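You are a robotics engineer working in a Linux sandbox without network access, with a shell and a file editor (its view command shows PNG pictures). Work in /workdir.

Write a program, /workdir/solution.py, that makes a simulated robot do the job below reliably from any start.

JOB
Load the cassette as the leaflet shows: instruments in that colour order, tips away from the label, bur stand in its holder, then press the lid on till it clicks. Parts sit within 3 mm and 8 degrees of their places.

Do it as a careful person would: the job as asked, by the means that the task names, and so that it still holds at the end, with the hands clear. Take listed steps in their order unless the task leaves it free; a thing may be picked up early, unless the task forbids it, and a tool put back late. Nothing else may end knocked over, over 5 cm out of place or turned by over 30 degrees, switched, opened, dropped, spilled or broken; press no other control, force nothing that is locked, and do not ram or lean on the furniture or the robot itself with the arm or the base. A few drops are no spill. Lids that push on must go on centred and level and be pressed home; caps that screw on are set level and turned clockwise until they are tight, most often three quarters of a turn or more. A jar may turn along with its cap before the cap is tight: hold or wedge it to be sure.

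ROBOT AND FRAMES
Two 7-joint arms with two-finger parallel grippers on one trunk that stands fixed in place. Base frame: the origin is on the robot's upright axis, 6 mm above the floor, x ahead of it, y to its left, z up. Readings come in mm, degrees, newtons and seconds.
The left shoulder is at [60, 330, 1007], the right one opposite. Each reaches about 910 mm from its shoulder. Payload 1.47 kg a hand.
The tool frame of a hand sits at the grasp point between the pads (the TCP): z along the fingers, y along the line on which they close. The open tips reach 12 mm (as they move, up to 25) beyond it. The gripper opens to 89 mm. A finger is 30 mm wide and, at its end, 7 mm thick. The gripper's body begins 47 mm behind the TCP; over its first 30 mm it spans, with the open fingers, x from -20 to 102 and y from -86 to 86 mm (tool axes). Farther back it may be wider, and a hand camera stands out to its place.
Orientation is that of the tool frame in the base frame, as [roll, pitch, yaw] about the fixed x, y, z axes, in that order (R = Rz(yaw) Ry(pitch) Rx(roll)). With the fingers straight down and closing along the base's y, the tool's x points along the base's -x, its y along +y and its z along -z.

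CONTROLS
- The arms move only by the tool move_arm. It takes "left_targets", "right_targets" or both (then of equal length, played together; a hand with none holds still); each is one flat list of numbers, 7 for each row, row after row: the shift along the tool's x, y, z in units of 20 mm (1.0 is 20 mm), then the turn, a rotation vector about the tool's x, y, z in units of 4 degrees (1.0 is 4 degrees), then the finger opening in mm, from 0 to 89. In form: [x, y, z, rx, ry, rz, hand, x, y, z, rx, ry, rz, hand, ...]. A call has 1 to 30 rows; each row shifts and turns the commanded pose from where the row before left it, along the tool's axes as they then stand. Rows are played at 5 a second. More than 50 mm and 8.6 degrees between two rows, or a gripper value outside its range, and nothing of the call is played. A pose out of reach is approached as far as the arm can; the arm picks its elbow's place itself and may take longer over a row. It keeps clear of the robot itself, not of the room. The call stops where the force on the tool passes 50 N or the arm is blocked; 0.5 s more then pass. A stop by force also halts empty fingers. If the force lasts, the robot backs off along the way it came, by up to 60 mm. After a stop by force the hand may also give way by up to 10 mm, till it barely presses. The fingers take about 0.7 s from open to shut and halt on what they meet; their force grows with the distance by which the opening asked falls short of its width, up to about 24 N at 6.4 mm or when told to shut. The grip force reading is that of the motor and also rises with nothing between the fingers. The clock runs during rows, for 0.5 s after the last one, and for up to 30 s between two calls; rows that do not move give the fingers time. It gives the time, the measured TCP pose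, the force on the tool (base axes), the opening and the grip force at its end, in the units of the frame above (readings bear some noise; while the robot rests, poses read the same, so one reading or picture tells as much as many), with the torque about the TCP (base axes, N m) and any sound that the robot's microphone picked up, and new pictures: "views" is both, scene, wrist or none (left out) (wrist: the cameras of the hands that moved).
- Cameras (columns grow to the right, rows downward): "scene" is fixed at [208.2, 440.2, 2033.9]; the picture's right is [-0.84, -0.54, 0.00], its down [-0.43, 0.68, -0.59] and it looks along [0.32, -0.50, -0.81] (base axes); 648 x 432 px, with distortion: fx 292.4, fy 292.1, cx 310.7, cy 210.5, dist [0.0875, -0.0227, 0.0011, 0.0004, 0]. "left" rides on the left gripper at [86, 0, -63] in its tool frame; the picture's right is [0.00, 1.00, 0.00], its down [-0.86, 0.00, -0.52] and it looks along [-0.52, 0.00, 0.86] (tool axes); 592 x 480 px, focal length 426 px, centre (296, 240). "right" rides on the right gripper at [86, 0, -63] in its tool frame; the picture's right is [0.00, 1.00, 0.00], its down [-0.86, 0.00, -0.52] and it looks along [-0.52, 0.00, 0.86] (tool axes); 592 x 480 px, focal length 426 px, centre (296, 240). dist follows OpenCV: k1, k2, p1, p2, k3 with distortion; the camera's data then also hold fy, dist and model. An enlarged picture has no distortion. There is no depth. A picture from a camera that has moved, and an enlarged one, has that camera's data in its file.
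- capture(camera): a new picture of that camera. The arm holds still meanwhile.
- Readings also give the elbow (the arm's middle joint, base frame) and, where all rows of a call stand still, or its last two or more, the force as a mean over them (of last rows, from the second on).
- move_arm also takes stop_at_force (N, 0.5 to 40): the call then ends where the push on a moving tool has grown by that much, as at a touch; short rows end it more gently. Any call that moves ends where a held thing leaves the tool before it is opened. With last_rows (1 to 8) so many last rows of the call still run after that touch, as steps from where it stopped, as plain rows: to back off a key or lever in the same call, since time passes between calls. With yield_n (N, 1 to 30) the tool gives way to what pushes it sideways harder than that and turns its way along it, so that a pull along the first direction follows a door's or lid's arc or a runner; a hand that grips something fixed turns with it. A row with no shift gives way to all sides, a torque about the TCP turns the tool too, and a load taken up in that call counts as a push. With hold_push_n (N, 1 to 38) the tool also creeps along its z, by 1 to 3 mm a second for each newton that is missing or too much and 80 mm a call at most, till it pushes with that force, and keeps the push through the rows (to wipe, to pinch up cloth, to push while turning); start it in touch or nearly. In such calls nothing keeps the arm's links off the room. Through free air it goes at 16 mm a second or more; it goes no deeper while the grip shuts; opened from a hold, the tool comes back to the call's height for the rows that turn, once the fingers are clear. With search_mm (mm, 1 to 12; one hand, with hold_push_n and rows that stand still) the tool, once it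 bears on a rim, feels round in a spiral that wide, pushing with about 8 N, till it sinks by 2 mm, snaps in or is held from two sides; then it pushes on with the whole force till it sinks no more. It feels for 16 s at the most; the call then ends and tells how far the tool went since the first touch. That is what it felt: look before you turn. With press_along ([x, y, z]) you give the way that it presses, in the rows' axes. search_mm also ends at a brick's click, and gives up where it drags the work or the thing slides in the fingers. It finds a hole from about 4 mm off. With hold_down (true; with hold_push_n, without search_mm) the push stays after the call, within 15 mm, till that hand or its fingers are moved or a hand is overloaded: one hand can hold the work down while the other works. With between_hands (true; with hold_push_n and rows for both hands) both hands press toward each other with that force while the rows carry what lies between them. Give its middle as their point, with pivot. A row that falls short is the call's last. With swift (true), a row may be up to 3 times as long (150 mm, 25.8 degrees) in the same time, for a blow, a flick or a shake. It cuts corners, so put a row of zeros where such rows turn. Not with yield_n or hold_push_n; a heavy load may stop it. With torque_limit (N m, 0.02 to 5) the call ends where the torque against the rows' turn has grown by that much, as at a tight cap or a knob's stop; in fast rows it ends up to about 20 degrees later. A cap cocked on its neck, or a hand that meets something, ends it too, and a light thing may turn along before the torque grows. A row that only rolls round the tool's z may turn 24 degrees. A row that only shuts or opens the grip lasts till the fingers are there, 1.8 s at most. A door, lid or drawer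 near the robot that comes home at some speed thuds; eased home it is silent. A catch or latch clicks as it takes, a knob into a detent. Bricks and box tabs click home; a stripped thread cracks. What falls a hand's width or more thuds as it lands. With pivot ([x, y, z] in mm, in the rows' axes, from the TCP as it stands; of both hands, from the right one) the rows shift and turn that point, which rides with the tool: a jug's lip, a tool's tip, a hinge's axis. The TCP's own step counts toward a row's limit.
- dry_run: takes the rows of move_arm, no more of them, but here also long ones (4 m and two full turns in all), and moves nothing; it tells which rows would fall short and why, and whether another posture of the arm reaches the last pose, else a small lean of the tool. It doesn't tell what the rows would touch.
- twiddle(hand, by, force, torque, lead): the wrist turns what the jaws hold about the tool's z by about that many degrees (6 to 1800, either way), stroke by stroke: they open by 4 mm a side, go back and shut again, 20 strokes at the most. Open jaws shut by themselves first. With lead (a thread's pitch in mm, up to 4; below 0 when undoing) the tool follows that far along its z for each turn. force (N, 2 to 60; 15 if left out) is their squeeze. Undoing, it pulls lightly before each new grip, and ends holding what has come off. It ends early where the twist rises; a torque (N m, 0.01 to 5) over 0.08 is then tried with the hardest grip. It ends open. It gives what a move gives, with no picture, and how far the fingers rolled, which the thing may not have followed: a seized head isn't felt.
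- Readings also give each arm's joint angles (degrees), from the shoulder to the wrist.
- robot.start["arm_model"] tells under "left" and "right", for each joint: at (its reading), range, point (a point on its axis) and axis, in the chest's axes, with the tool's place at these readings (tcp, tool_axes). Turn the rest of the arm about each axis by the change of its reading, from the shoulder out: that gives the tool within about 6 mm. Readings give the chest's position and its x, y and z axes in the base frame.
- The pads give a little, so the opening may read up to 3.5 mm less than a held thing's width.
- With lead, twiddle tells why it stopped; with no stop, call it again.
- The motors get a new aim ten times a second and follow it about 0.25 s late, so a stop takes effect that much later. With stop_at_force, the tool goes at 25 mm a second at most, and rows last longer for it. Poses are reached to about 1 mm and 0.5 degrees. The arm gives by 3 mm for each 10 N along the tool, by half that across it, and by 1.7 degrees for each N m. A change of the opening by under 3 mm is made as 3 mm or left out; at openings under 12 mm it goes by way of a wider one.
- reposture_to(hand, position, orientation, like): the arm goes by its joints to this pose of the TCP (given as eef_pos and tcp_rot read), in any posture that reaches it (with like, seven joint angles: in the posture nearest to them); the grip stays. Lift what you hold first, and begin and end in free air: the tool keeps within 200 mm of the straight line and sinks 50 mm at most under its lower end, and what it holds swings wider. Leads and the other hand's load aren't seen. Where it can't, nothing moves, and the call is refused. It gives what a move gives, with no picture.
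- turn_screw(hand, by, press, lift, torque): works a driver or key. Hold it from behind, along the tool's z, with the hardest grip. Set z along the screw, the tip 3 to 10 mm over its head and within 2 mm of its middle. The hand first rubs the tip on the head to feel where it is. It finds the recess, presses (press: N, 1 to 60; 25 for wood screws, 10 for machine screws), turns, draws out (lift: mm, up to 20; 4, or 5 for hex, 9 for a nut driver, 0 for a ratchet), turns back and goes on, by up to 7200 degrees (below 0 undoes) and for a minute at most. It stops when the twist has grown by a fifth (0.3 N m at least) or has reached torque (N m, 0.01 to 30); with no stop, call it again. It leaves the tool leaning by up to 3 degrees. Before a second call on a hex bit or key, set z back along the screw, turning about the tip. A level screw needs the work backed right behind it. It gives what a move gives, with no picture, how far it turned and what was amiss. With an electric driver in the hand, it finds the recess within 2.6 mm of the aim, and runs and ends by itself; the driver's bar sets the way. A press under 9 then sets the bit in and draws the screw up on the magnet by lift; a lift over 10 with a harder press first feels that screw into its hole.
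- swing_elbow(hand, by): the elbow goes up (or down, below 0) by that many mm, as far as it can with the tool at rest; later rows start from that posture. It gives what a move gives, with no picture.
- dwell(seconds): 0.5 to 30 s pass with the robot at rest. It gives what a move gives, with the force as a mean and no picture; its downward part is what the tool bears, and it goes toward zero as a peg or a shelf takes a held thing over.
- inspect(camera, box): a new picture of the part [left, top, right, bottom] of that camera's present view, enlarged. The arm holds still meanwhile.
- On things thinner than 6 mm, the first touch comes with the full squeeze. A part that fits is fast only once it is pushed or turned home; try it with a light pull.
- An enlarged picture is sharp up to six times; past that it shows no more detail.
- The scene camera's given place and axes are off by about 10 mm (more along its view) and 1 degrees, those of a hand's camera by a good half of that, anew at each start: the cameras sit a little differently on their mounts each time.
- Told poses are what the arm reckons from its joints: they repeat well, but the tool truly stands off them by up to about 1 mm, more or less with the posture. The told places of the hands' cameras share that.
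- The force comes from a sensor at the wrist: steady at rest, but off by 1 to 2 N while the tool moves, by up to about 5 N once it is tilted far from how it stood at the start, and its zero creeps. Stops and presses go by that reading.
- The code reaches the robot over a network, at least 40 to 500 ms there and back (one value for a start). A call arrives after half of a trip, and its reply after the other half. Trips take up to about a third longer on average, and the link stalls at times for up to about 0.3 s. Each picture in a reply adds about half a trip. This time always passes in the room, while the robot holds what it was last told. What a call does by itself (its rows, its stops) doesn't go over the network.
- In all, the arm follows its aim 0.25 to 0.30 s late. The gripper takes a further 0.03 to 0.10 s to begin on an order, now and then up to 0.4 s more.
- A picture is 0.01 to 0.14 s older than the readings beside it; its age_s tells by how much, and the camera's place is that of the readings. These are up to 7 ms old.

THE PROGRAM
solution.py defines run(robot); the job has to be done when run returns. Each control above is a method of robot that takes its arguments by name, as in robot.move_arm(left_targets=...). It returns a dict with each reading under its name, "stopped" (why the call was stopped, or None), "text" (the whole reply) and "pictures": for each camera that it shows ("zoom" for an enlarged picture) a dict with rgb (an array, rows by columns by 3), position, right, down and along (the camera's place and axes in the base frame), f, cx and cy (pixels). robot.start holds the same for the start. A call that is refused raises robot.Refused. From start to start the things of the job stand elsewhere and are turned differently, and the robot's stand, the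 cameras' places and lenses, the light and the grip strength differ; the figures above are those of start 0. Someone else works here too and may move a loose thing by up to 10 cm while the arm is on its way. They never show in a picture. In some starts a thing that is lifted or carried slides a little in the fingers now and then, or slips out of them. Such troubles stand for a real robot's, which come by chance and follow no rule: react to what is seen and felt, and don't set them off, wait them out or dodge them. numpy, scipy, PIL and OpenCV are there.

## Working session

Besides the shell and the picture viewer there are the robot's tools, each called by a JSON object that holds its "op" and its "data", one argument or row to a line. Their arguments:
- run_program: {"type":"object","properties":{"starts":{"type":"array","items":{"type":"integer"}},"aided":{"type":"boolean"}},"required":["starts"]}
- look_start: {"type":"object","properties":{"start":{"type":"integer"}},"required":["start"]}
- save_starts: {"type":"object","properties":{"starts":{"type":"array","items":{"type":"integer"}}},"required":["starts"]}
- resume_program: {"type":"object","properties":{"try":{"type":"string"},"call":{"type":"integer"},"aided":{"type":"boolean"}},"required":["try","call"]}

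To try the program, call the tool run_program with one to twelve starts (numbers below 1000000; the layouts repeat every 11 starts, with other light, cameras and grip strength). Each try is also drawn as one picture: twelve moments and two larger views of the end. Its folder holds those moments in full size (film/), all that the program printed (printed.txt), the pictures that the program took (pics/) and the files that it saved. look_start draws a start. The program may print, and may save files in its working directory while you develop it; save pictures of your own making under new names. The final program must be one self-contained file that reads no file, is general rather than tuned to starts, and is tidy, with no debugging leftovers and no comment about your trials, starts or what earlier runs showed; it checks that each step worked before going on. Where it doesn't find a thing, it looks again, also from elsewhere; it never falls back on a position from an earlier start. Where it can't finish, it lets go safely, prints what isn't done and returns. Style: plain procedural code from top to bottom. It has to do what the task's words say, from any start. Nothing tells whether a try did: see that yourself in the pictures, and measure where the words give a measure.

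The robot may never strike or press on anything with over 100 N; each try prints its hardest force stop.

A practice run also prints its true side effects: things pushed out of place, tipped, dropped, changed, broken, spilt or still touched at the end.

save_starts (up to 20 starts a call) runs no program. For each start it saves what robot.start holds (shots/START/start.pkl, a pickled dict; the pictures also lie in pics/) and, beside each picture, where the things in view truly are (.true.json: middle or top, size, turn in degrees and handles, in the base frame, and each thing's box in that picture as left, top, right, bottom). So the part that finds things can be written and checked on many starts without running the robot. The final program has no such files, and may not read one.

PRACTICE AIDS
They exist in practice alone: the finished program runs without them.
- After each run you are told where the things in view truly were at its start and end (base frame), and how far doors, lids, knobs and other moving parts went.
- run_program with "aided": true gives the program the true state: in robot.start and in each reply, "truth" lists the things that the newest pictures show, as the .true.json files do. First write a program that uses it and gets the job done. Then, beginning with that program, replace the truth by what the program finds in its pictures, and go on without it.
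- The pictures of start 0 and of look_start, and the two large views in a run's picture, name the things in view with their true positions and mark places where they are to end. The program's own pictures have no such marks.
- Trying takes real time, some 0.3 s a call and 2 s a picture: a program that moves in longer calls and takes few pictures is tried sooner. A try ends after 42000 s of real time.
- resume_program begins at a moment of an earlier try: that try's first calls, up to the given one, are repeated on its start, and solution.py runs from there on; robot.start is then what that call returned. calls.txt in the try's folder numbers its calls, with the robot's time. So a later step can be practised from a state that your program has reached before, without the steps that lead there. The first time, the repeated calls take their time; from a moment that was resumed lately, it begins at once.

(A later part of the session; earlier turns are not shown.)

View /tmp/g0.png

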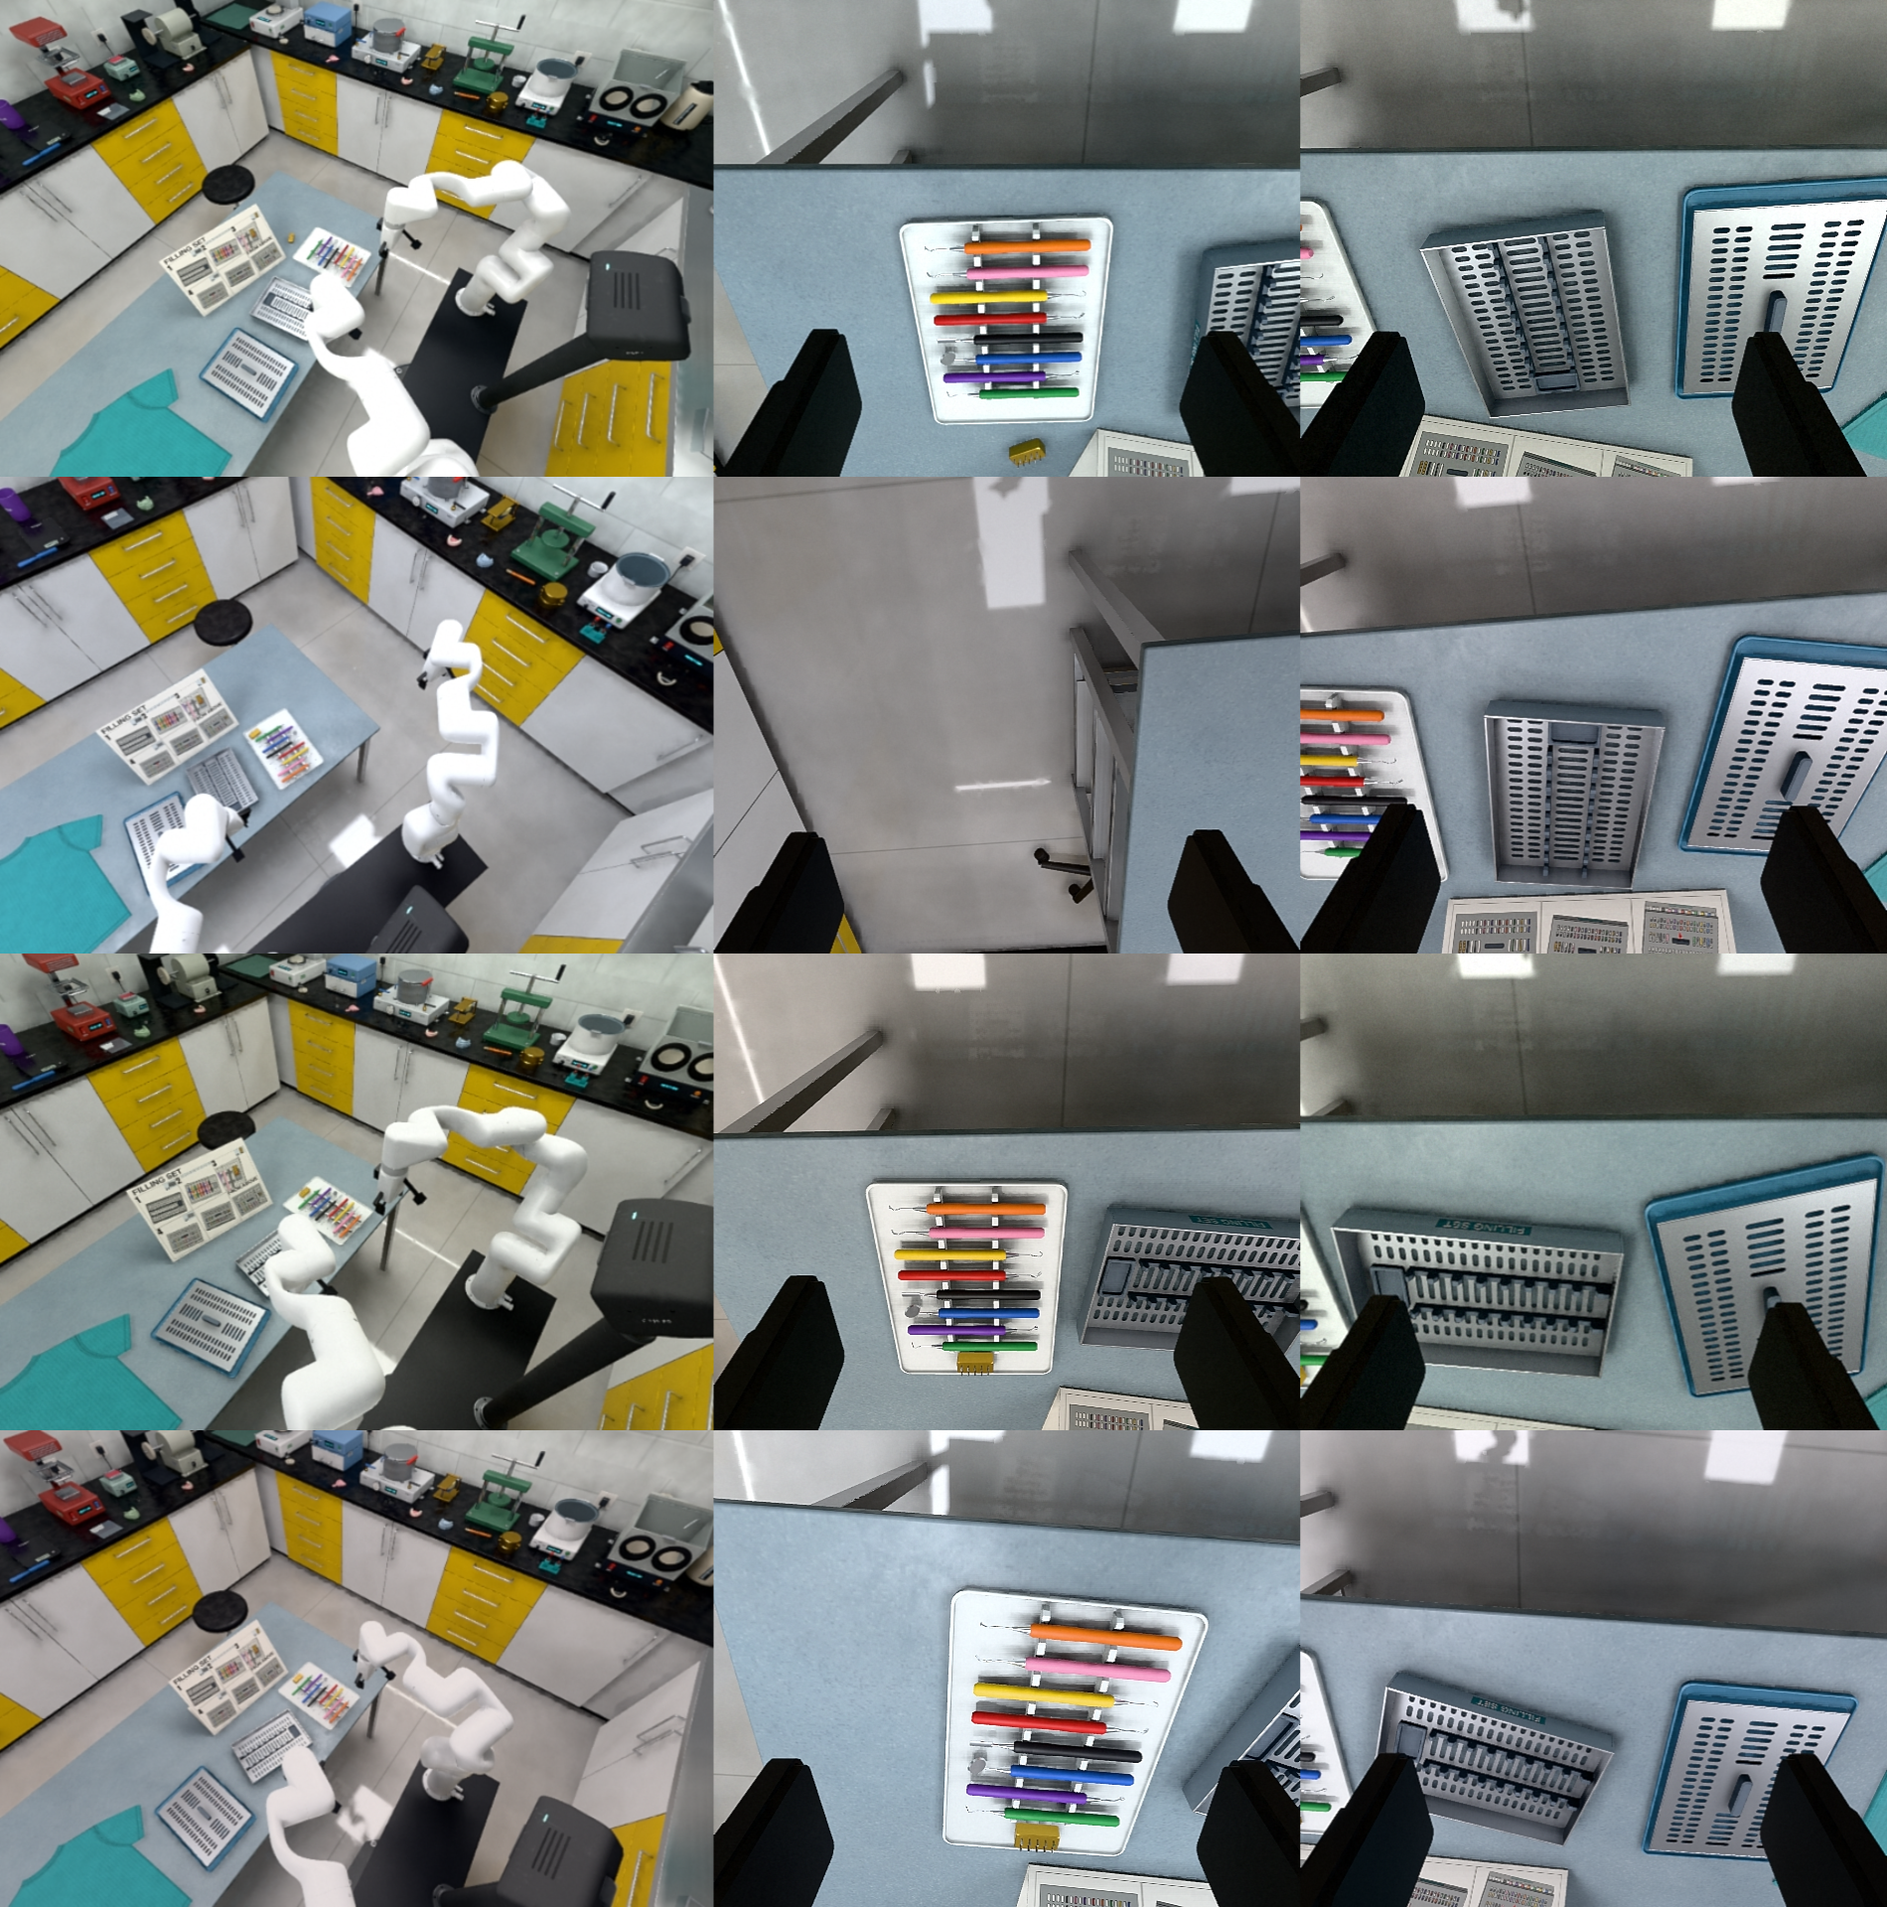

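View /tmp/g1.png

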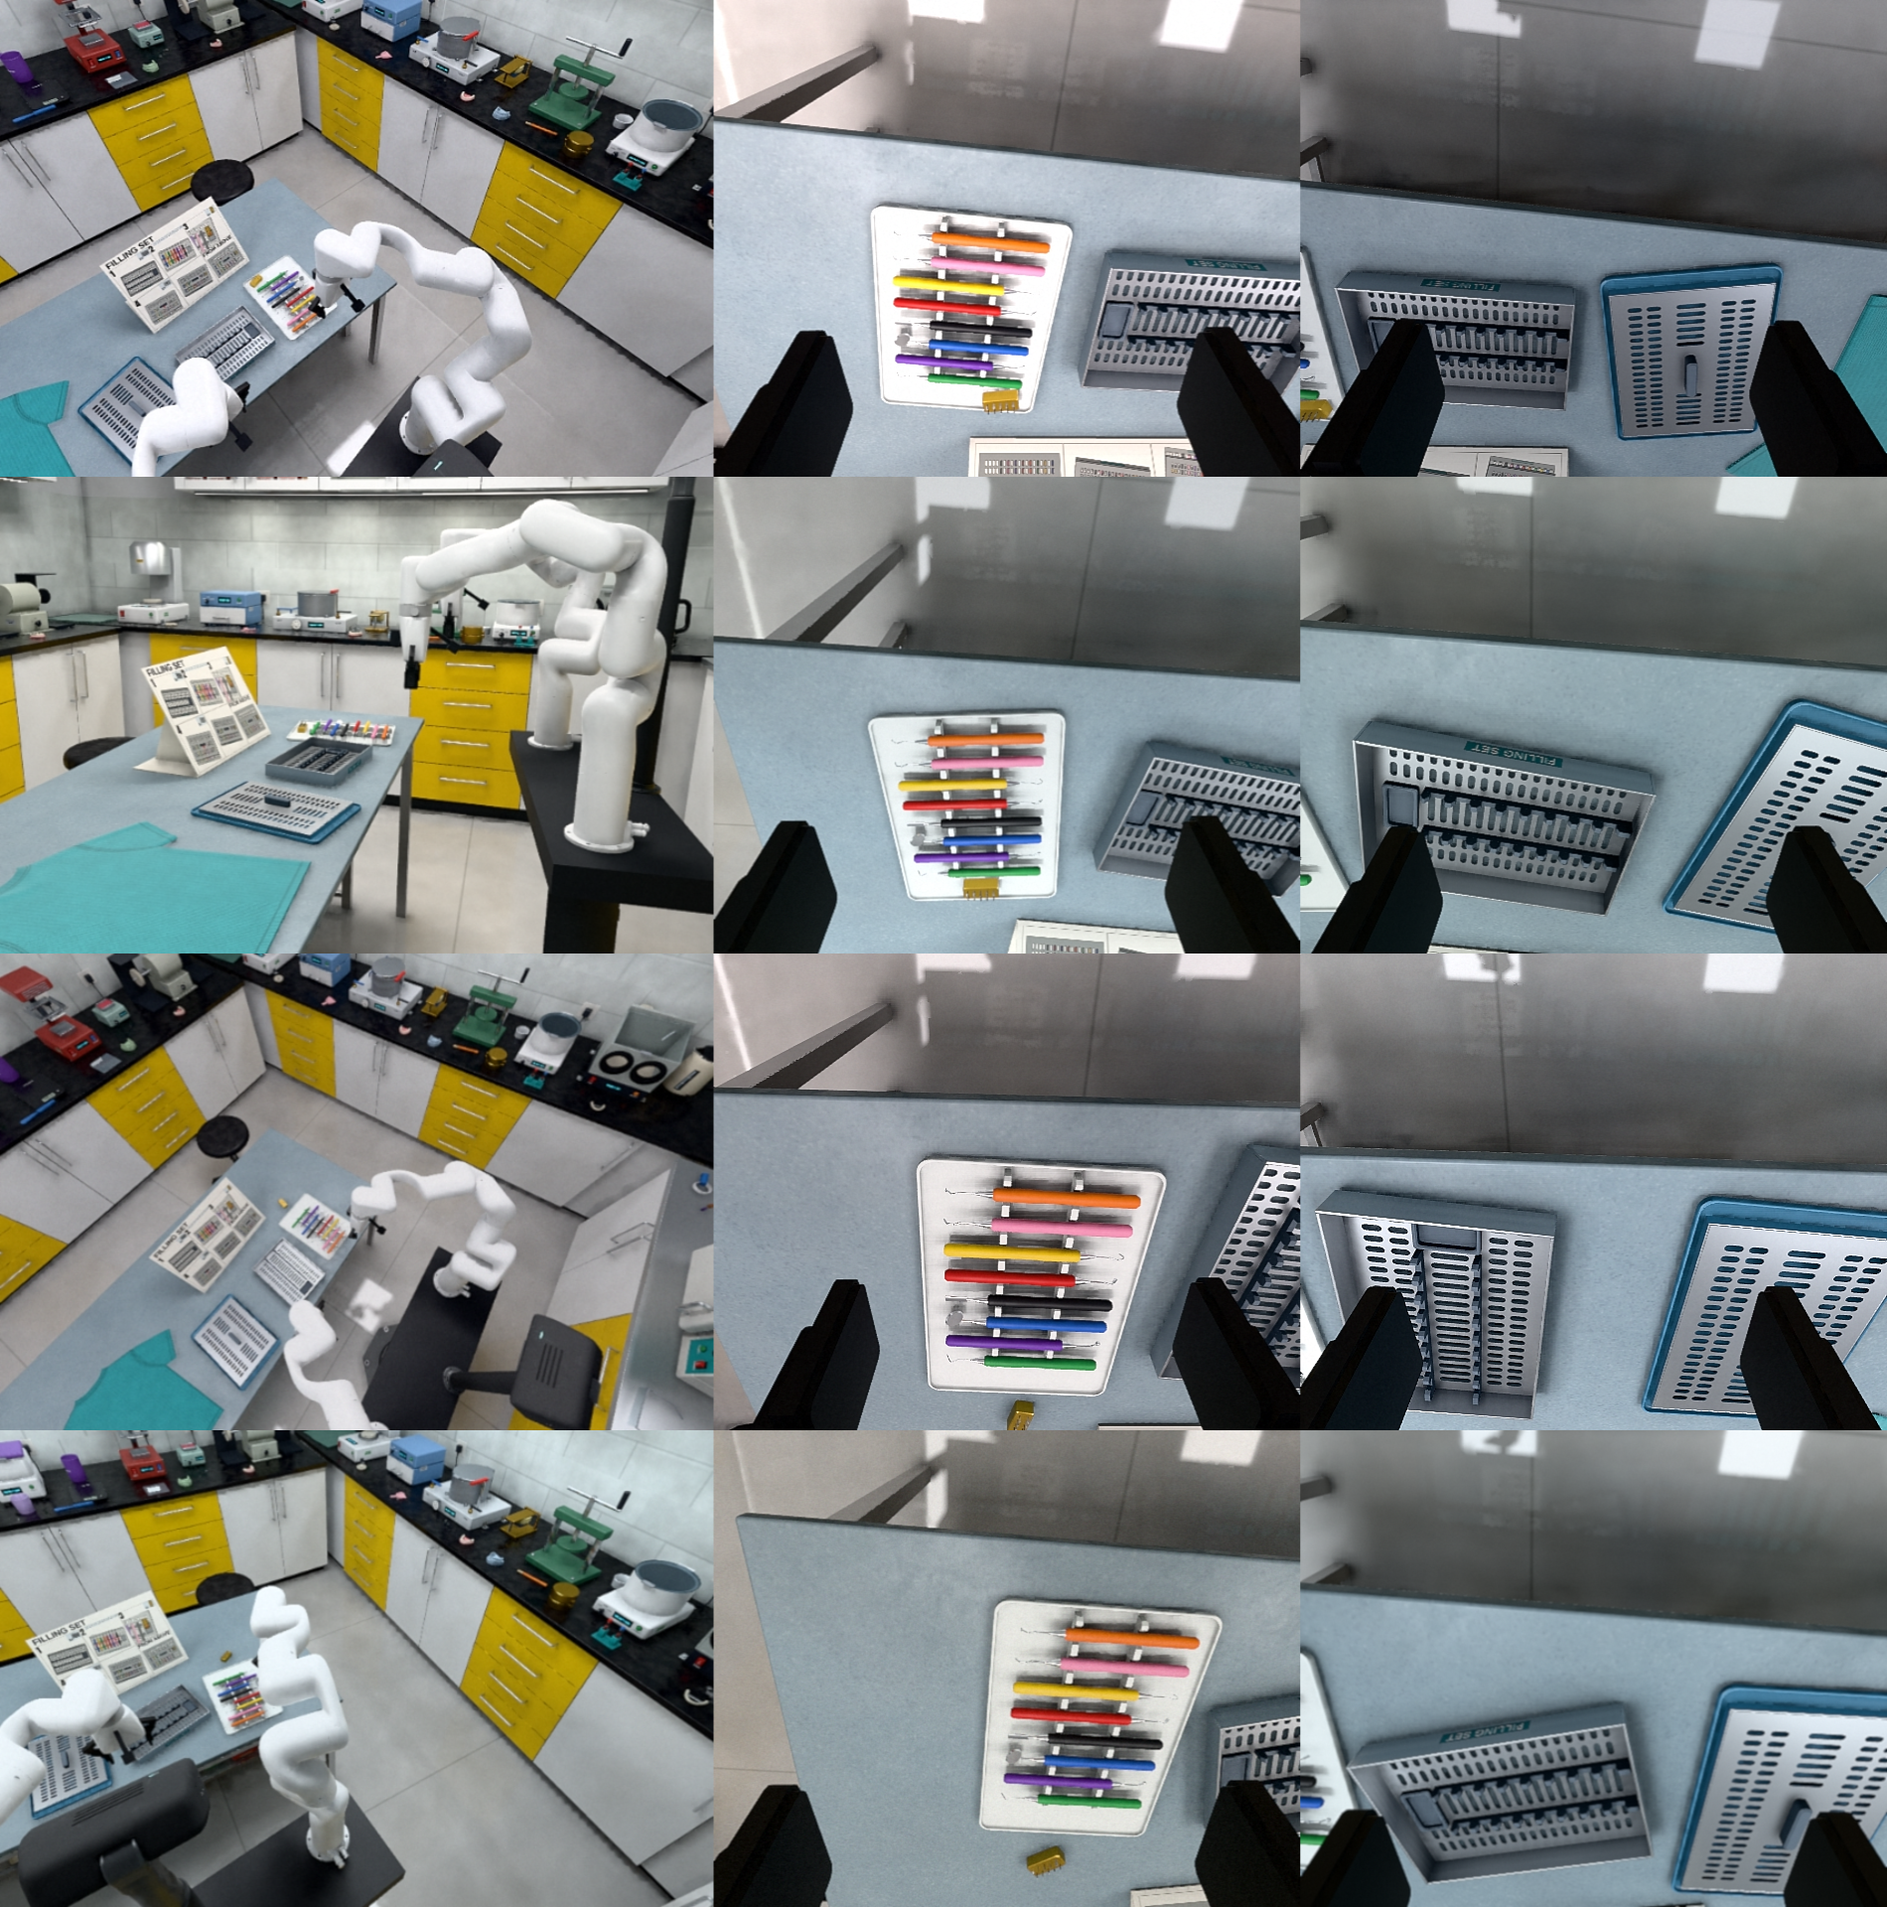

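View /tmp/g2.png

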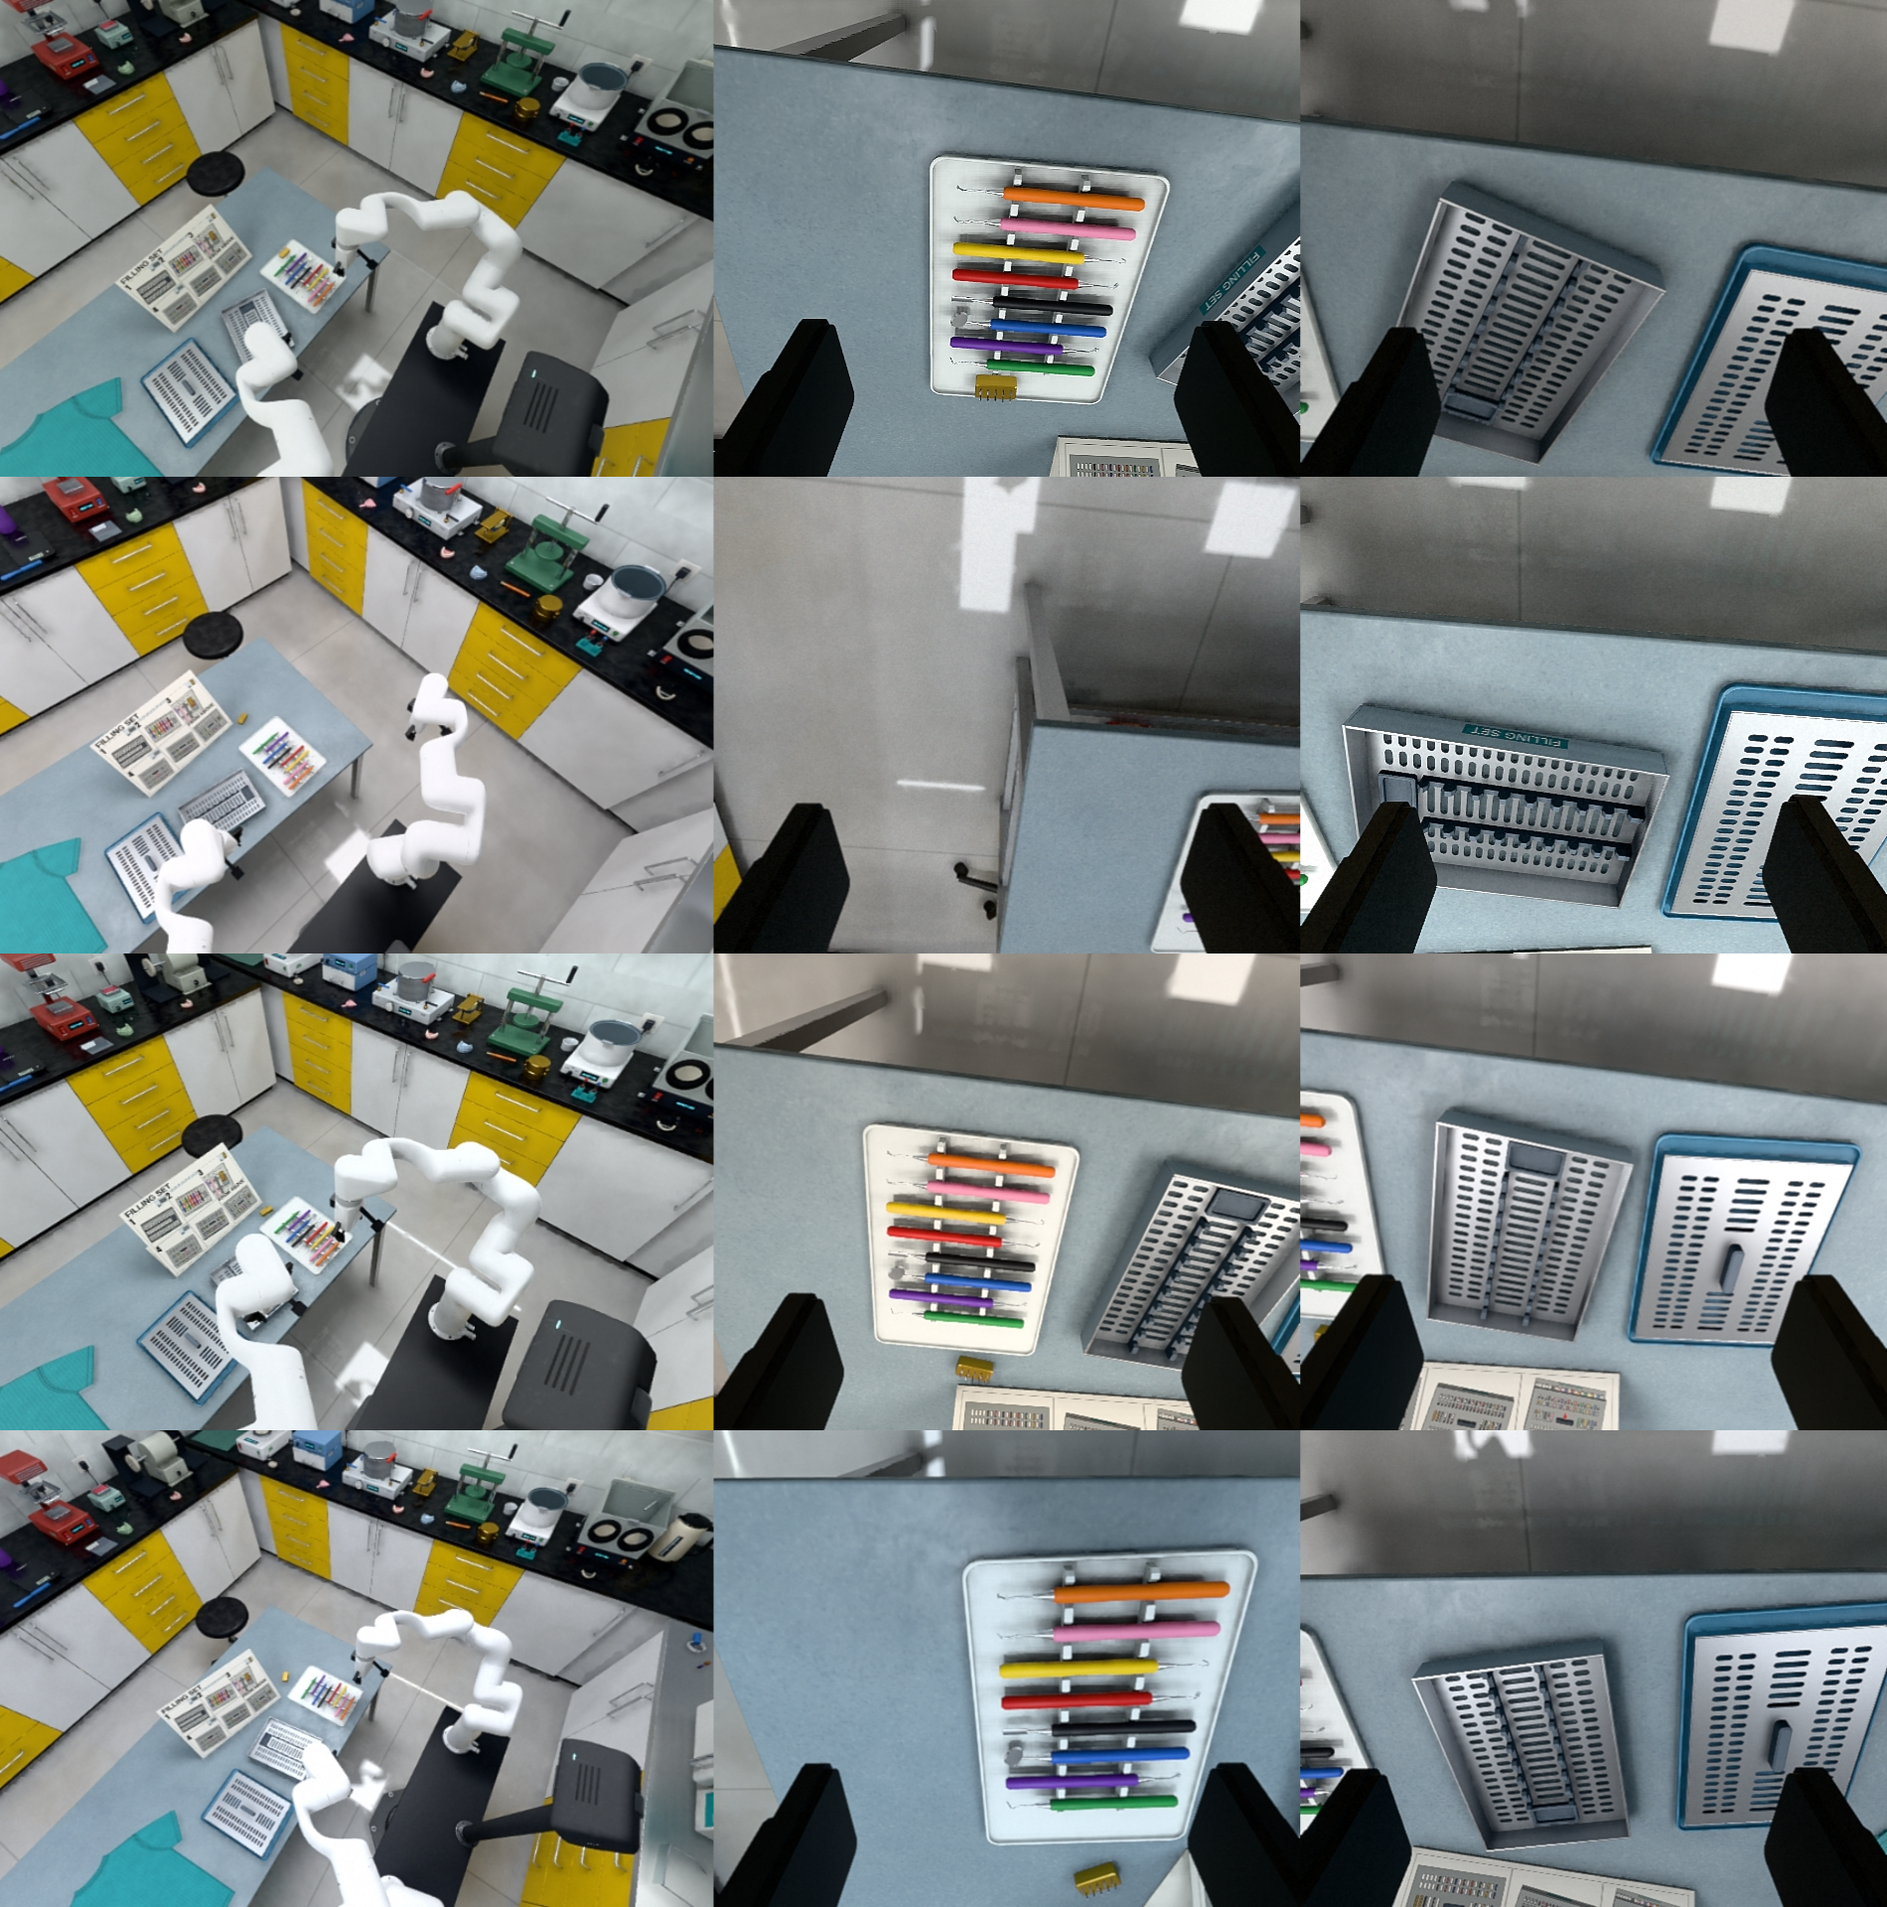

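{"op": "look_start", "data": {
  "start": 2
}}

```text
t: 0.0
left_eef_pos: [442.2, 137.6, 1023.9]
left_tcp_rot: [180.0, 0.1, -180.0]
left_ft_force: [0.0, 0.0, 0.0]
left_moment: [0.0, 0.0, 0.0]
left_finger_gap: 88.8
left_gripper_force: 0.0
left_joint angles: [47.1, -10.3, -18.8, 118.1, -3.5, 71.7, -150.3]
left_elbow: [70.0, 343.9, 1304.2]
right_eef_pos: [411.1, -212.9, 1072.9]
right_tcp_rot: [-179.9, 0.0, -179.9]
right_ft_force: [0.0, 0.0, 0.0]
right_moment: [0.0, 0.0, 0.0]
right_finger_gap: 88.8
right_gripper_force: 0.1
right_joint angles: [89.6, -40.3, -50.0, 118.5, -29.7, 90.1, -132.8]
right_elbow: [99.0, -494.1, 1252.0]
chest position: [0.1, -0.0, 1007.1]
chest axes: [[1.0, 0.0003, 0.0], [-0.0003, 1.0, 0.0], [0.0, 0.0, 1.0]]
pictures: runs/002_start2/pics/000_scene.png, runs/002_start2/pics/000_right.png, runs/002_start2/pics/000_left.png
```

View /workdir/runs/002_start2/pics/000_left.png

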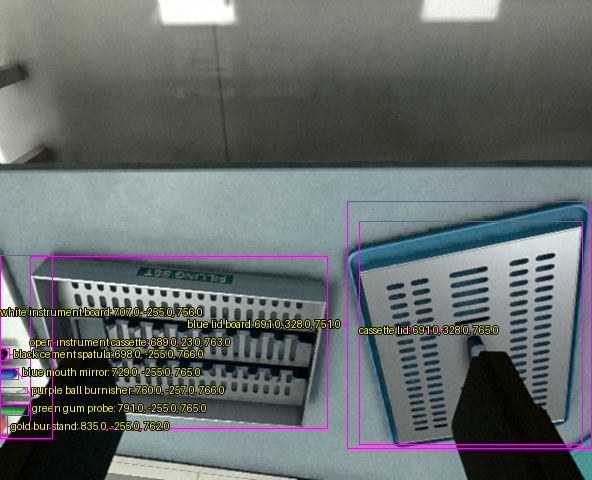

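```bash
mkdir -p /workdir/dev; cd /workdir; cat > dev/base.py <<'EOF'
import numpy as np, pickle, os
from scipy.spatial.transform import Rotation as Rot
S={}
LOG=[]
def note(r):
    for k,v in r.items():
        if k not in('pictures',): S[k]=v
    return r
def pose(h):
    return np.array(S[h+'_eef_pos'],float), Rot.from_euler('xyz',S[h+'_tcp_rot'],degrees=True).as_matrix()
R0=np.diag([-1.,1,-1])
def rot(axis,deg):
    a=np.array(axis,float); return Rot.from_rotvec(a/np.linalg.norm(a)*np.radians(deg)).as_matrix()
def ori(yaw=0,pitch=0,roll=0):
    return rot([0,0,1],yaw)@rot([0,1,0],-pitch)@rot([1,0,0],roll)@R0
GAP={'left':89,'right':89}
def rows_to(p0,Ra,p1,Rb,gap,step=40,ang=8):
    w=Rot.from_matrix(Ra.T@Rb).as_rotvec()
    n=int(max(1,np.ceil(np.linalg.norm(p1-p0)/step),np.ceil(np.degrees(np.linalg.norm(w))/ang)))
    out=[];R=Ra
    for i in range(n):
        out.append(list(R.T@(p1-p0)/n/20)+list(np.degrees(w)/n/4)+[gap]); R=R@Rot.from_rotvec(w/n).as_matrix()
    return out
def go(robot,h,p,R=None,gap=None,step=40,ang=8,**kw):
    p0,Ra=pose(h)
    if R is None:R=Ra
    if gap is not None: GAP[h]=gap
    rows=rows_to(p0,Ra,np.array(p,float),R,GAP[h],step,ang)
    for i in range(0,len(rows),30):
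        r=note(robot.move_arm(**{h+'_targets':[float(x) for q in rows[i:i+30] for x in q]},**kw))
        if r['stopped']: break
    p1,R1=pose(h)
    print(h,'go',np.round(p,1),'err',np.round(p1-p,1),round(np.degrees(Rot.from_matrix(R1.T@R).magnitude()),2),r['stopped'],S[h+'_joint angles'],'F',S[h+'_ft_force'],'gap',S[h+'_finger_gap'],S[h+'_gripper_force'],'t',S['t'])
    return r
def snap(robot,h,tag,box=None):
    r=note(robot.capture(camera=h)) if box is None else note(robot.inspect(camera=h,box=box))
    pic=list(r['pictures'].values())[0]
    LOG.append(dict(tag=tag,hand=h,pic=pic,box=box,pose=pose(h) if h!='scene' else None,truth=r.get('truth'),text=r['text'],gap=S.get(h+'_finger_gap'),q=S.get(h+'_joint angles')))
    return pic
def dump(): pickle.dump(LOG,open('log.pkl','wb'))
CAM=np.array([86,0,-63.]); AL=np.array([-0.5166,0,0.8563])
def view(robot,h,target,dist,yaw,pitch,roll=0):
    R=ori(yaw,pitch,roll)
    return go(robot,h,np.array(target,float)-R@AL*dist-R@CAM,R)
EOF
cat dev/base.py > solution.py; cat >> solution.py <<'EOF'
def run(robot):
    note(robot.start); print(os.getcwd(), os.path.exists('/workdir/dev'))
    print(robot.start.get('truth'))
    r=view(robot,'left',[950,20,850],420,0,25); print(r['text'])
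    snap(robot,'left','leaf'); print(LOG[-1]['text'])
    for b in [[0,0,296,240],[296,0,592,240],[0,240,296,480],[296,240,592,480],[148,200,444,440]]:
        snap(robot,'left','leafz',b)
    print(LOG[-1]['text'],{k:v for k,v in LOG[-1]['pic'].items() if k!='rgb'},LOG[-1]['pic']['rgb'].shape)
    view(robot,'left',[689,23,760],280,0,-15)
    snap(robot,'left','cas')
    for b in [[0,0,296,240],[296,0,592,240],[0,240,296,480],[296,240,592,480]]:
        snap(robot,'left','casz',b)
    view(robot,'left',[691,328,760],300,0,0)
    snap(robot,'left','lid')
    snap(robot,'left','lidz',[148,120,444,360])
    view(robot,'right',[690,-255,760],280,0,-15)
    snap(robot,'right','board')
    for b in [[100,0,396,240],[196,0,492,240],[100,200,396,440],[196,200,492,440]]:
        snap(robot,'right','boardz',b)
    view(robot,'right',[835,-255,760],180,0,10)
    snap(robot,'right','bur')
    snap(robot,'right','burz',[198,160,394,320])
    p,R=pose('right')
    r=robot.dry_run(right_targets=[float(x) for x in list(R.T@(np.array([835,-255,800])-p)/20)+[0,0,0,89]]); print(r)
    dump()
EOF
```

```text
(no output)
```

{"op": "run_program", "data": {
  "starts": [2],
  "aided": true
}}

```text
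start 2: the program ran to its end; ended at 12 s after 26 calls; force stops 0; side effects: none; picture: runs/003_start2/film.png
truly, at the start (base frame, mm): open instrument cassette middle [689.0, 23.0, 763.0], turned -95.0 degrees; blue mouth mirror middle [729.0, -255.0, 765.0], turned -180.0 degrees; yellow dental probe middle [636.0, -255.0, 765.0], turned 0.0 degrees; green gum probe middle [791.0, -255.0, 765.0], turned -180.0 degrees; orange spoon excavator middle [574.0, -254.0, 766.0], turned -180.0 degrees; red filling plugger middle [667.0, -257.0, 766.0], turned 0.0 degrees; purple ball burnisher middle [760.0, -257.0, 766.0], turned 0.0 degrees; pink hand scaler middle [605.0, -255.0, 766.0], turned -180.0 degrees; black cement spatula middle [698.0, -255.0, 766.0], turned -180.0 degrees; gold bur stand middle [835.0, -255.0, 762.0], turned 0.0 degrees; cassette lid middle [691.0, 328.0, 765.0], turned 16.0 degrees; blue lid board middle [691.0, 328.0, 751.0], turned -74.0 degrees; white instrument board middle [707.0, -255.0, 756.0], turned -90.0 degrees
truly, at the end (base frame, mm): open instrument cassette middle [689.0, 23.0, 763.0], turned -95.0 degrees; blue mouth mirror middle [729.0, -255.0, 765.0], turned -180.0 degrees; yellow dental probe middle [636.0, -255.0, 765.0], turned 0.0 degrees; green gum probe middle [791.0, -255.0, 765.0], turned -180.0 degrees; orange spoon excavator middle [574.0, -254.0, 766.0], turned -180.0 degrees; red filling plugger middle [667.0, -257.0, 766.0], turned 0.0 degrees; purple ball burnisher middle [760.0, -257.0, 766.0], turned 0.0 degrees; pink hand scaler middle [605.0, -255.0, 766.0], turned -180.0 degrees; black cement spatula middle [698.0, -255.0, 766.0], turned -180.0 degrees; gold bur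 stand middle [835.0, -255.0, 762.0], turned 0.0 degrees; cassette lid middle [691.0, 328.0, 765.0], turned 16.0 degrees; white instrument board middle [707.0, -255.0, 756.0], turned -90.0 degrees; blue lid board middle [691.0, 328.0, 751.0], turned -74.0 degrees; filling set leaflet middle [1035.0, 56.0, 879.0], turned -101.0 degrees
es the last pose from here; it does with the tool turned by [21.0, -21.0, 4.0] degrees about the base axes)', 'right hand would fall short': 'row 1 (row 1: joint 1 at its end (1 is at the shoulder); short by 35.0 mm and 0.0 degrees; no clear posture reaches the last pose from here; it does with the tool turned by [21.0, -21.0, 4.0] degrees about the base axes)', 'truth': [{'name': 'open instrument cassette', 'centre': [689.0, 23.0, 763.0], 'size': [270.0, 190.0, 34.0], 'yaw': -95.0, 'tilt': 0, 'foot_top_z': [746.0, 780.0]}, {'name': 'blue mouth mirror', 'centre': [729.0, -255.0, 765.0], 'size': [20.0, 14.0, 167.0], 'yaw': -180.0, 'tilt': 90, 'foot_top_z': [758.0, 772.0]}, {'name': 'yellow dental probe', 'centre': [636.0, -255.0, 765.0], 'size': [12.0, 13.0, 167.0], 'yaw': 0.0, 'tilt': 90, 'foot_top_z': [759.0, 772.0]}, {'name': 'green gum probe', 'centre': [791.0, -255.0, 765.0], 'size': [12.0, 13.0, 167.0], 'yaw': -180.0, 'tilt': 90, 'foot_top_z': [759.0, 772.0]}, {'name': 'orange spoon excavator', 'centre': [574.0, -254.0, 766.0], 'size': [12.0, 12.0, 165.0], 'yaw': -180.0, 'tilt': 90, 'foot_top_z': [760.0, 772.0]}, {'name': 'red filling plugger', 'centre': [667.0, -257.0, 766.0], 'size': [12.0, 12.0, 164.0], 'yaw': 0.0, 'tilt': 90, 'foot_top_z': [760.0, 772.0]}, {'name': 'purple ball burnisher', 'centre': [760.0, -257.0, 766.0], 'size': [12.0, 12.0, 164.0], 'yaw': 0.0, 'tilt': 90, 'foot_top_z': [760.0, 772.0]}, {'name': 'pink hand scaler',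 'centre': [605.0, -255.0, 766.0], 'size': [12.0, 12.0, 167.0], 'yaw': -180.0, 'tilt': 90, 'foot_top_z': [760.0, 772.0]}, {'name': 'black cement spatula', 'centre': [698.0, -255.0, 766.0], 'size': [12.0, 12.0, 167.0], 'yaw': -180.0, 'tilt': 90, 'foot_top_z': [760.0, 772.0]}, {'name': 'gold bur stand', 'centre': [835.0, -255.0, 762.0], 'size': [24.0, 50.0, 25.0], 'yaw': 0.0, 'tilt': 0, 'foot_top_z': [750.0, 775.0]}, {'name': 'cassette lid', 'centre': [691.0, 328.0, 765.0], 'size': [276.0, 196.0, 30.0], 'yaw': 16.0, 'tilt': 0, 'foot_top_z': [750.0, 780.0]}, {'name': 'white instrument board', 'centre': [707.0, -255.0, 756.0], 'size': [215.0, 315.0, 21.0], 'yaw': -90.0, 'tilt': 0, 'foot_top_z': [746.0, 767.0]}, {'name': 'blue lid board', 'centre': [691.0, 328.0, 751.0], 'size': [215.0, 315.0, 10.0], 'yaw': -74.0, 'tilt': 0, 'foot_top_z': [746.0, 756.0]}, {'name': 'filling set leaflet', 'centre': [1035.0, 56.0, 879.0], 'size': [420.0, 193.0, 265.0], 'yaw': -101.0, 'tilt': 0, 'foot_top_z': [746.0, 1011.0]}], 'pictures': {}}
```

```bash
cd /workdir/runs/003_start2; ls . pics; cut -c1-900 printed.txt; cat calls.txt | cut -c1-200
```

```text
.:
calls.txt
film
film.png
log.pkl
pics
printed.txt
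solution.py

pics:
000_left.json
000_left.png
000_right.json
000_right.png
000_scene.json
000_scene.png
002_left.json
002_left.png
003_zoom.json
003_zoom.png
004_zoom.json
004_zoom.png
005_zoom.json
005_zoom.png
006_zoom.json
006_zoom.png
007_zoom.json
007_zoom.png
009_left.json
009_left.png
010_zoom.json
010_zoom.png
011_zoom.json
011_zoom.png
012_zoom.json
012_zoom.png
013_zoom.json
013_zoom.png
016_left.json
016_left.png
017_zoom.json
017_zoom.png
019_right.json
019_right.png
020_zoom.json
020_zoom.png
021_zoom.json
021_zoom.png
022_zoom.json
022_zoom.png
023_zoom.json
023_zoom.png
025_right.json
025_right.png
027_zoom.json
027_zoom.png
/workdir/runs/003_start2 True
[{'name': 'open instrument cassette', 'centre': [689.0, 23.0, 763.0], 'size': [270.0, 190.0, 34.0], 'yaw': -95.0, 'tilt': 0, 'foot_top_z': [746.0, 780.0]}, {'name': 'blue mouth mirror', 'centre': [729.0, -255.0, 765.0], 'size': [20.0, 14.0, 167.0], 'yaw': -180.0, 'tilt': 90, 'foot_top_z': [758.0, 772.0]}, {'name': 'yellow dental probe', 'centre': [636.0, -255.0, 765.0], 'size': [12.0, 13.0, 167.0], 'yaw': 0.0, 'tilt': 90, 'foot_top_z': [759.0, 772.0]}, {'name': 'green gum probe', 'centre': [791.0, -255.0, 765.0], 'size': [12.0, 13.0, 167.0], 'yaw': -180.0, 'tilt': 90, 'foot_top_z': [759.0, 772.0]}, {'name': 'orange spoon excavator', 'centre': [574.0, -254.0, 766.0], 'size': [12.0, 12.0, 165.0], 'yaw': -180.0, 'tilt': 90, 'foot_top_z': [760.0, 772.0]}, {'name': 'red filling plugger', 'centre': [667.0, -257.0, 766.0], 'size': [12.0, 12.0, 164.0], 'yaw': 0.0, 'tilt': 90, 'foot_top_z': [760.
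left go [ 705.9   20.  1063.5] err [-0.6 -0.9 -0.7] 0.2 None [41.6, 34.3, -20.0, 64.0, -0.1, 60.8, -152.8] F [0.2, 0.0, 0.1] gap 88.8 0.0 t 2.6
t: 2.6
left_eef_pos: [705.3, 19.1, 1062.8]
left_tcp_rot: [179.9, 25.1, -179.9]
left_ft_force: [0.2, 0.0, 0.1]
left_moment: [0.02, 0.04, 0.0]
left_finger_gap: 88.8
left_gripper_force: 0.0
left_joint angles: [41.6, 34.3, -20.0, 64.0, -0.1, 60.8, -152.8]
left_elbow: [225.9, 207.0, 1221.1]
right_eef_pos: [411.2, -213.0, 1072.9]
right_tcp_rot: [-179.9, 0.0, 180.0]
right_ft_force: [0.1, 0.1, 0.0]
right_moment: [-0.02, 0.0, 0.0]
right_finger_gap: 88.8
right_gripper_force: 0.1
right_joint angles: [89.6, -40.2, -50.0, 118.5, -29.7, 90.1, -132.8]
right_elbow: [99.0, -494.1, 1252.0]
left joints allow a turn about the tool's z of: [30.0, -350.0]
chest position: [0.1, -0.0, 1007.1]
chest axes: [[1.0, 0.0, 0.0], [0.0, 1.0, 0.0], [0.0, 0.0, 1.0]]
taken
2.00 times; it has an f, cx and cy of its own {'position': array([ 599.7,   19.3, 1083.3]), 'right': array([-0.0015,  1.    ,  0.001 ]), 'down': array([0.5567, 0.    , 0.8307]), 'along': array([ 0.8307,  0.0018, -0.5567]), 'f': 851.5, 'cx': 296.0, 'cy': 80.0, 'age_s': 0.021} (480, 592, 3)
left go [678.1  23.  945.9] err [13.7 -0.6 61.1] 21.2 None [29.5, 59.0, -12.5, 22.0, 8.2, 93.8, -155.6] F [0.1, 0.0, -0.5] gap 88.8 0.0 t 4.4
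left go [622.  328.  953.9] err [ 0.3 -1.6  1.1] 0.42 None [-16.6, 19.0, 19.7, 95.8, -6.8, 66.1, -175.4] F [0.2, -0.4, -0.2] gap 88.8 0.0 t 7.2
right go [ 679.1 -255.   945.9] err [-0.4  0.   0.7] 0.33 None [170.3, -63.0, -122.4, 33.9, -44.2, 110.5, -159.9] F [0.0, 0.1, 0.0] gap 88.8 0.0 t 10.0
right go [ 812.3 -255.   848.5] err [-0.1 -0.1 -0.5] 0.52 None [171.0, -74.4, -123.6, 33.8, -56.5, 76.7, -161.1] F [0.3, 0.1, 0.0] gap 88.8 0.0 t 12.1
{'stopped': None, 'text': 'right hand would fall short: row 1 (row 1: joint 1 at its end (1 is at the shoulder); short by 35.0 mm and 0.0 degrees; no clear posture reaches the last pose from here; it does with the tool turned by [21.0, -21.0, 4.0] degrees about the base axes)', 'right hand would fall short': 'row 1 (row 1: joint 1 at its end (1 is at the shoulder); short by 35.0 mm and 0.0 degrees; no clear posture reaches the last pose from here; it does with the tool turned by [21.0, -21.0, 4.0] degrees about the base axes)', 'truth': [{'name': 'open instrument cassette', 'centre': [689.0, 23.0, 763.0], 'size': [270.0, 190.0, 34.0], 'yaw': -95.0, 'tilt': 0, 'foot_top_z': [746.0, 780.0]}, {'name': 'blue mouth mirror', 'centre': [729.0, -255.0, 765.0], 'size': [20.0, 14.0, 167.0], 'yaw': -180.0, 'tilt': 90, 'foot_top_z': [758.0, 772.0]}, {'name': 'yellow dental probe', 'centre': [636.0, 
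1 2.6 s move_arm
2 2.6 s capture
3 2.7 s inspect
4 2.8 s inspect
5 2.8 s inspect
6 2.9 s inspect
7 3.0 s inspect
8 4.4 s move_arm
9 4.4 s capture
10 4.5 s inspect
11 4.6 s inspect
12 4.6 s inspect
13 4.7 s inspect
14 7.2 s move_arm
15 7.2 s capture
16 7.3 s inspect
17 10.0 s move_arm
18 10.1 s capture
19 10.1 s inspect
20 10.2 s inspect
21 10.3 s inspect
22 10.4 s inspect
23 12.1 s move_arm
24 12.2 s capture
25 12.3 s inspect
26 12.3 s dry_run
```

```bash
cd /workdir; cat > dev/mont.py <<'EOF'
import sys,cv2,numpy as np
def mont(ims,cols,out,scale=1):
    h=max(m.shape[0] for m in ims);w=max(m.shape[1] for m in ims)
    rows=(len(ims)+cols-1)//cols
    M=np.zeros((rows*h,cols*w,3),np.uint8)
    for i,m in enumerate(ims):
        if m.ndim==2:m=cv2.cvtColor(m,cv2.COLOR_GRAY2BGR)
        M[i//cols*h:i//cols*h+m.shape[0],i%cols*w:i%cols*w+m.shape[1]]=m
    if scale!=1:M=cv2.resize(M,None,fx=scale,fy=scale,interpolation=cv2.INTER_AREA if scale<1 else cv2.INTER_CUBIC)
    cv2.imwrite(out,M)
if __name__=='__main__':
    a=sys.argv[1:];flip=False
    if a[0]=='-r':flip=True;a=a[1:]
    ims=[]
    for f in a[2:]:
        m=cv2.imread(f)
        if flip:m=np.ascontiguousarray(m[::-1,::-1])
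        cv2.putText(m,f.split('/')[-1],(5,18),0,.6,(0,0,255),2);ims.append(m)
    mont(ims,int(a[1]),a[0])
EOF
cd runs/003_start2/pics; python3 /workdir/dev/mont.py -r /tmp/a.png 3 00[2-7]*.png;  python3 /workdir/dev/mont.py /tmp/b.png 3 009*.png 01[0-7]*.png; python3 /workdir/dev/mont.py /tmp/c.png 3 019*.png 02*.png
```

```text
(no output)
```

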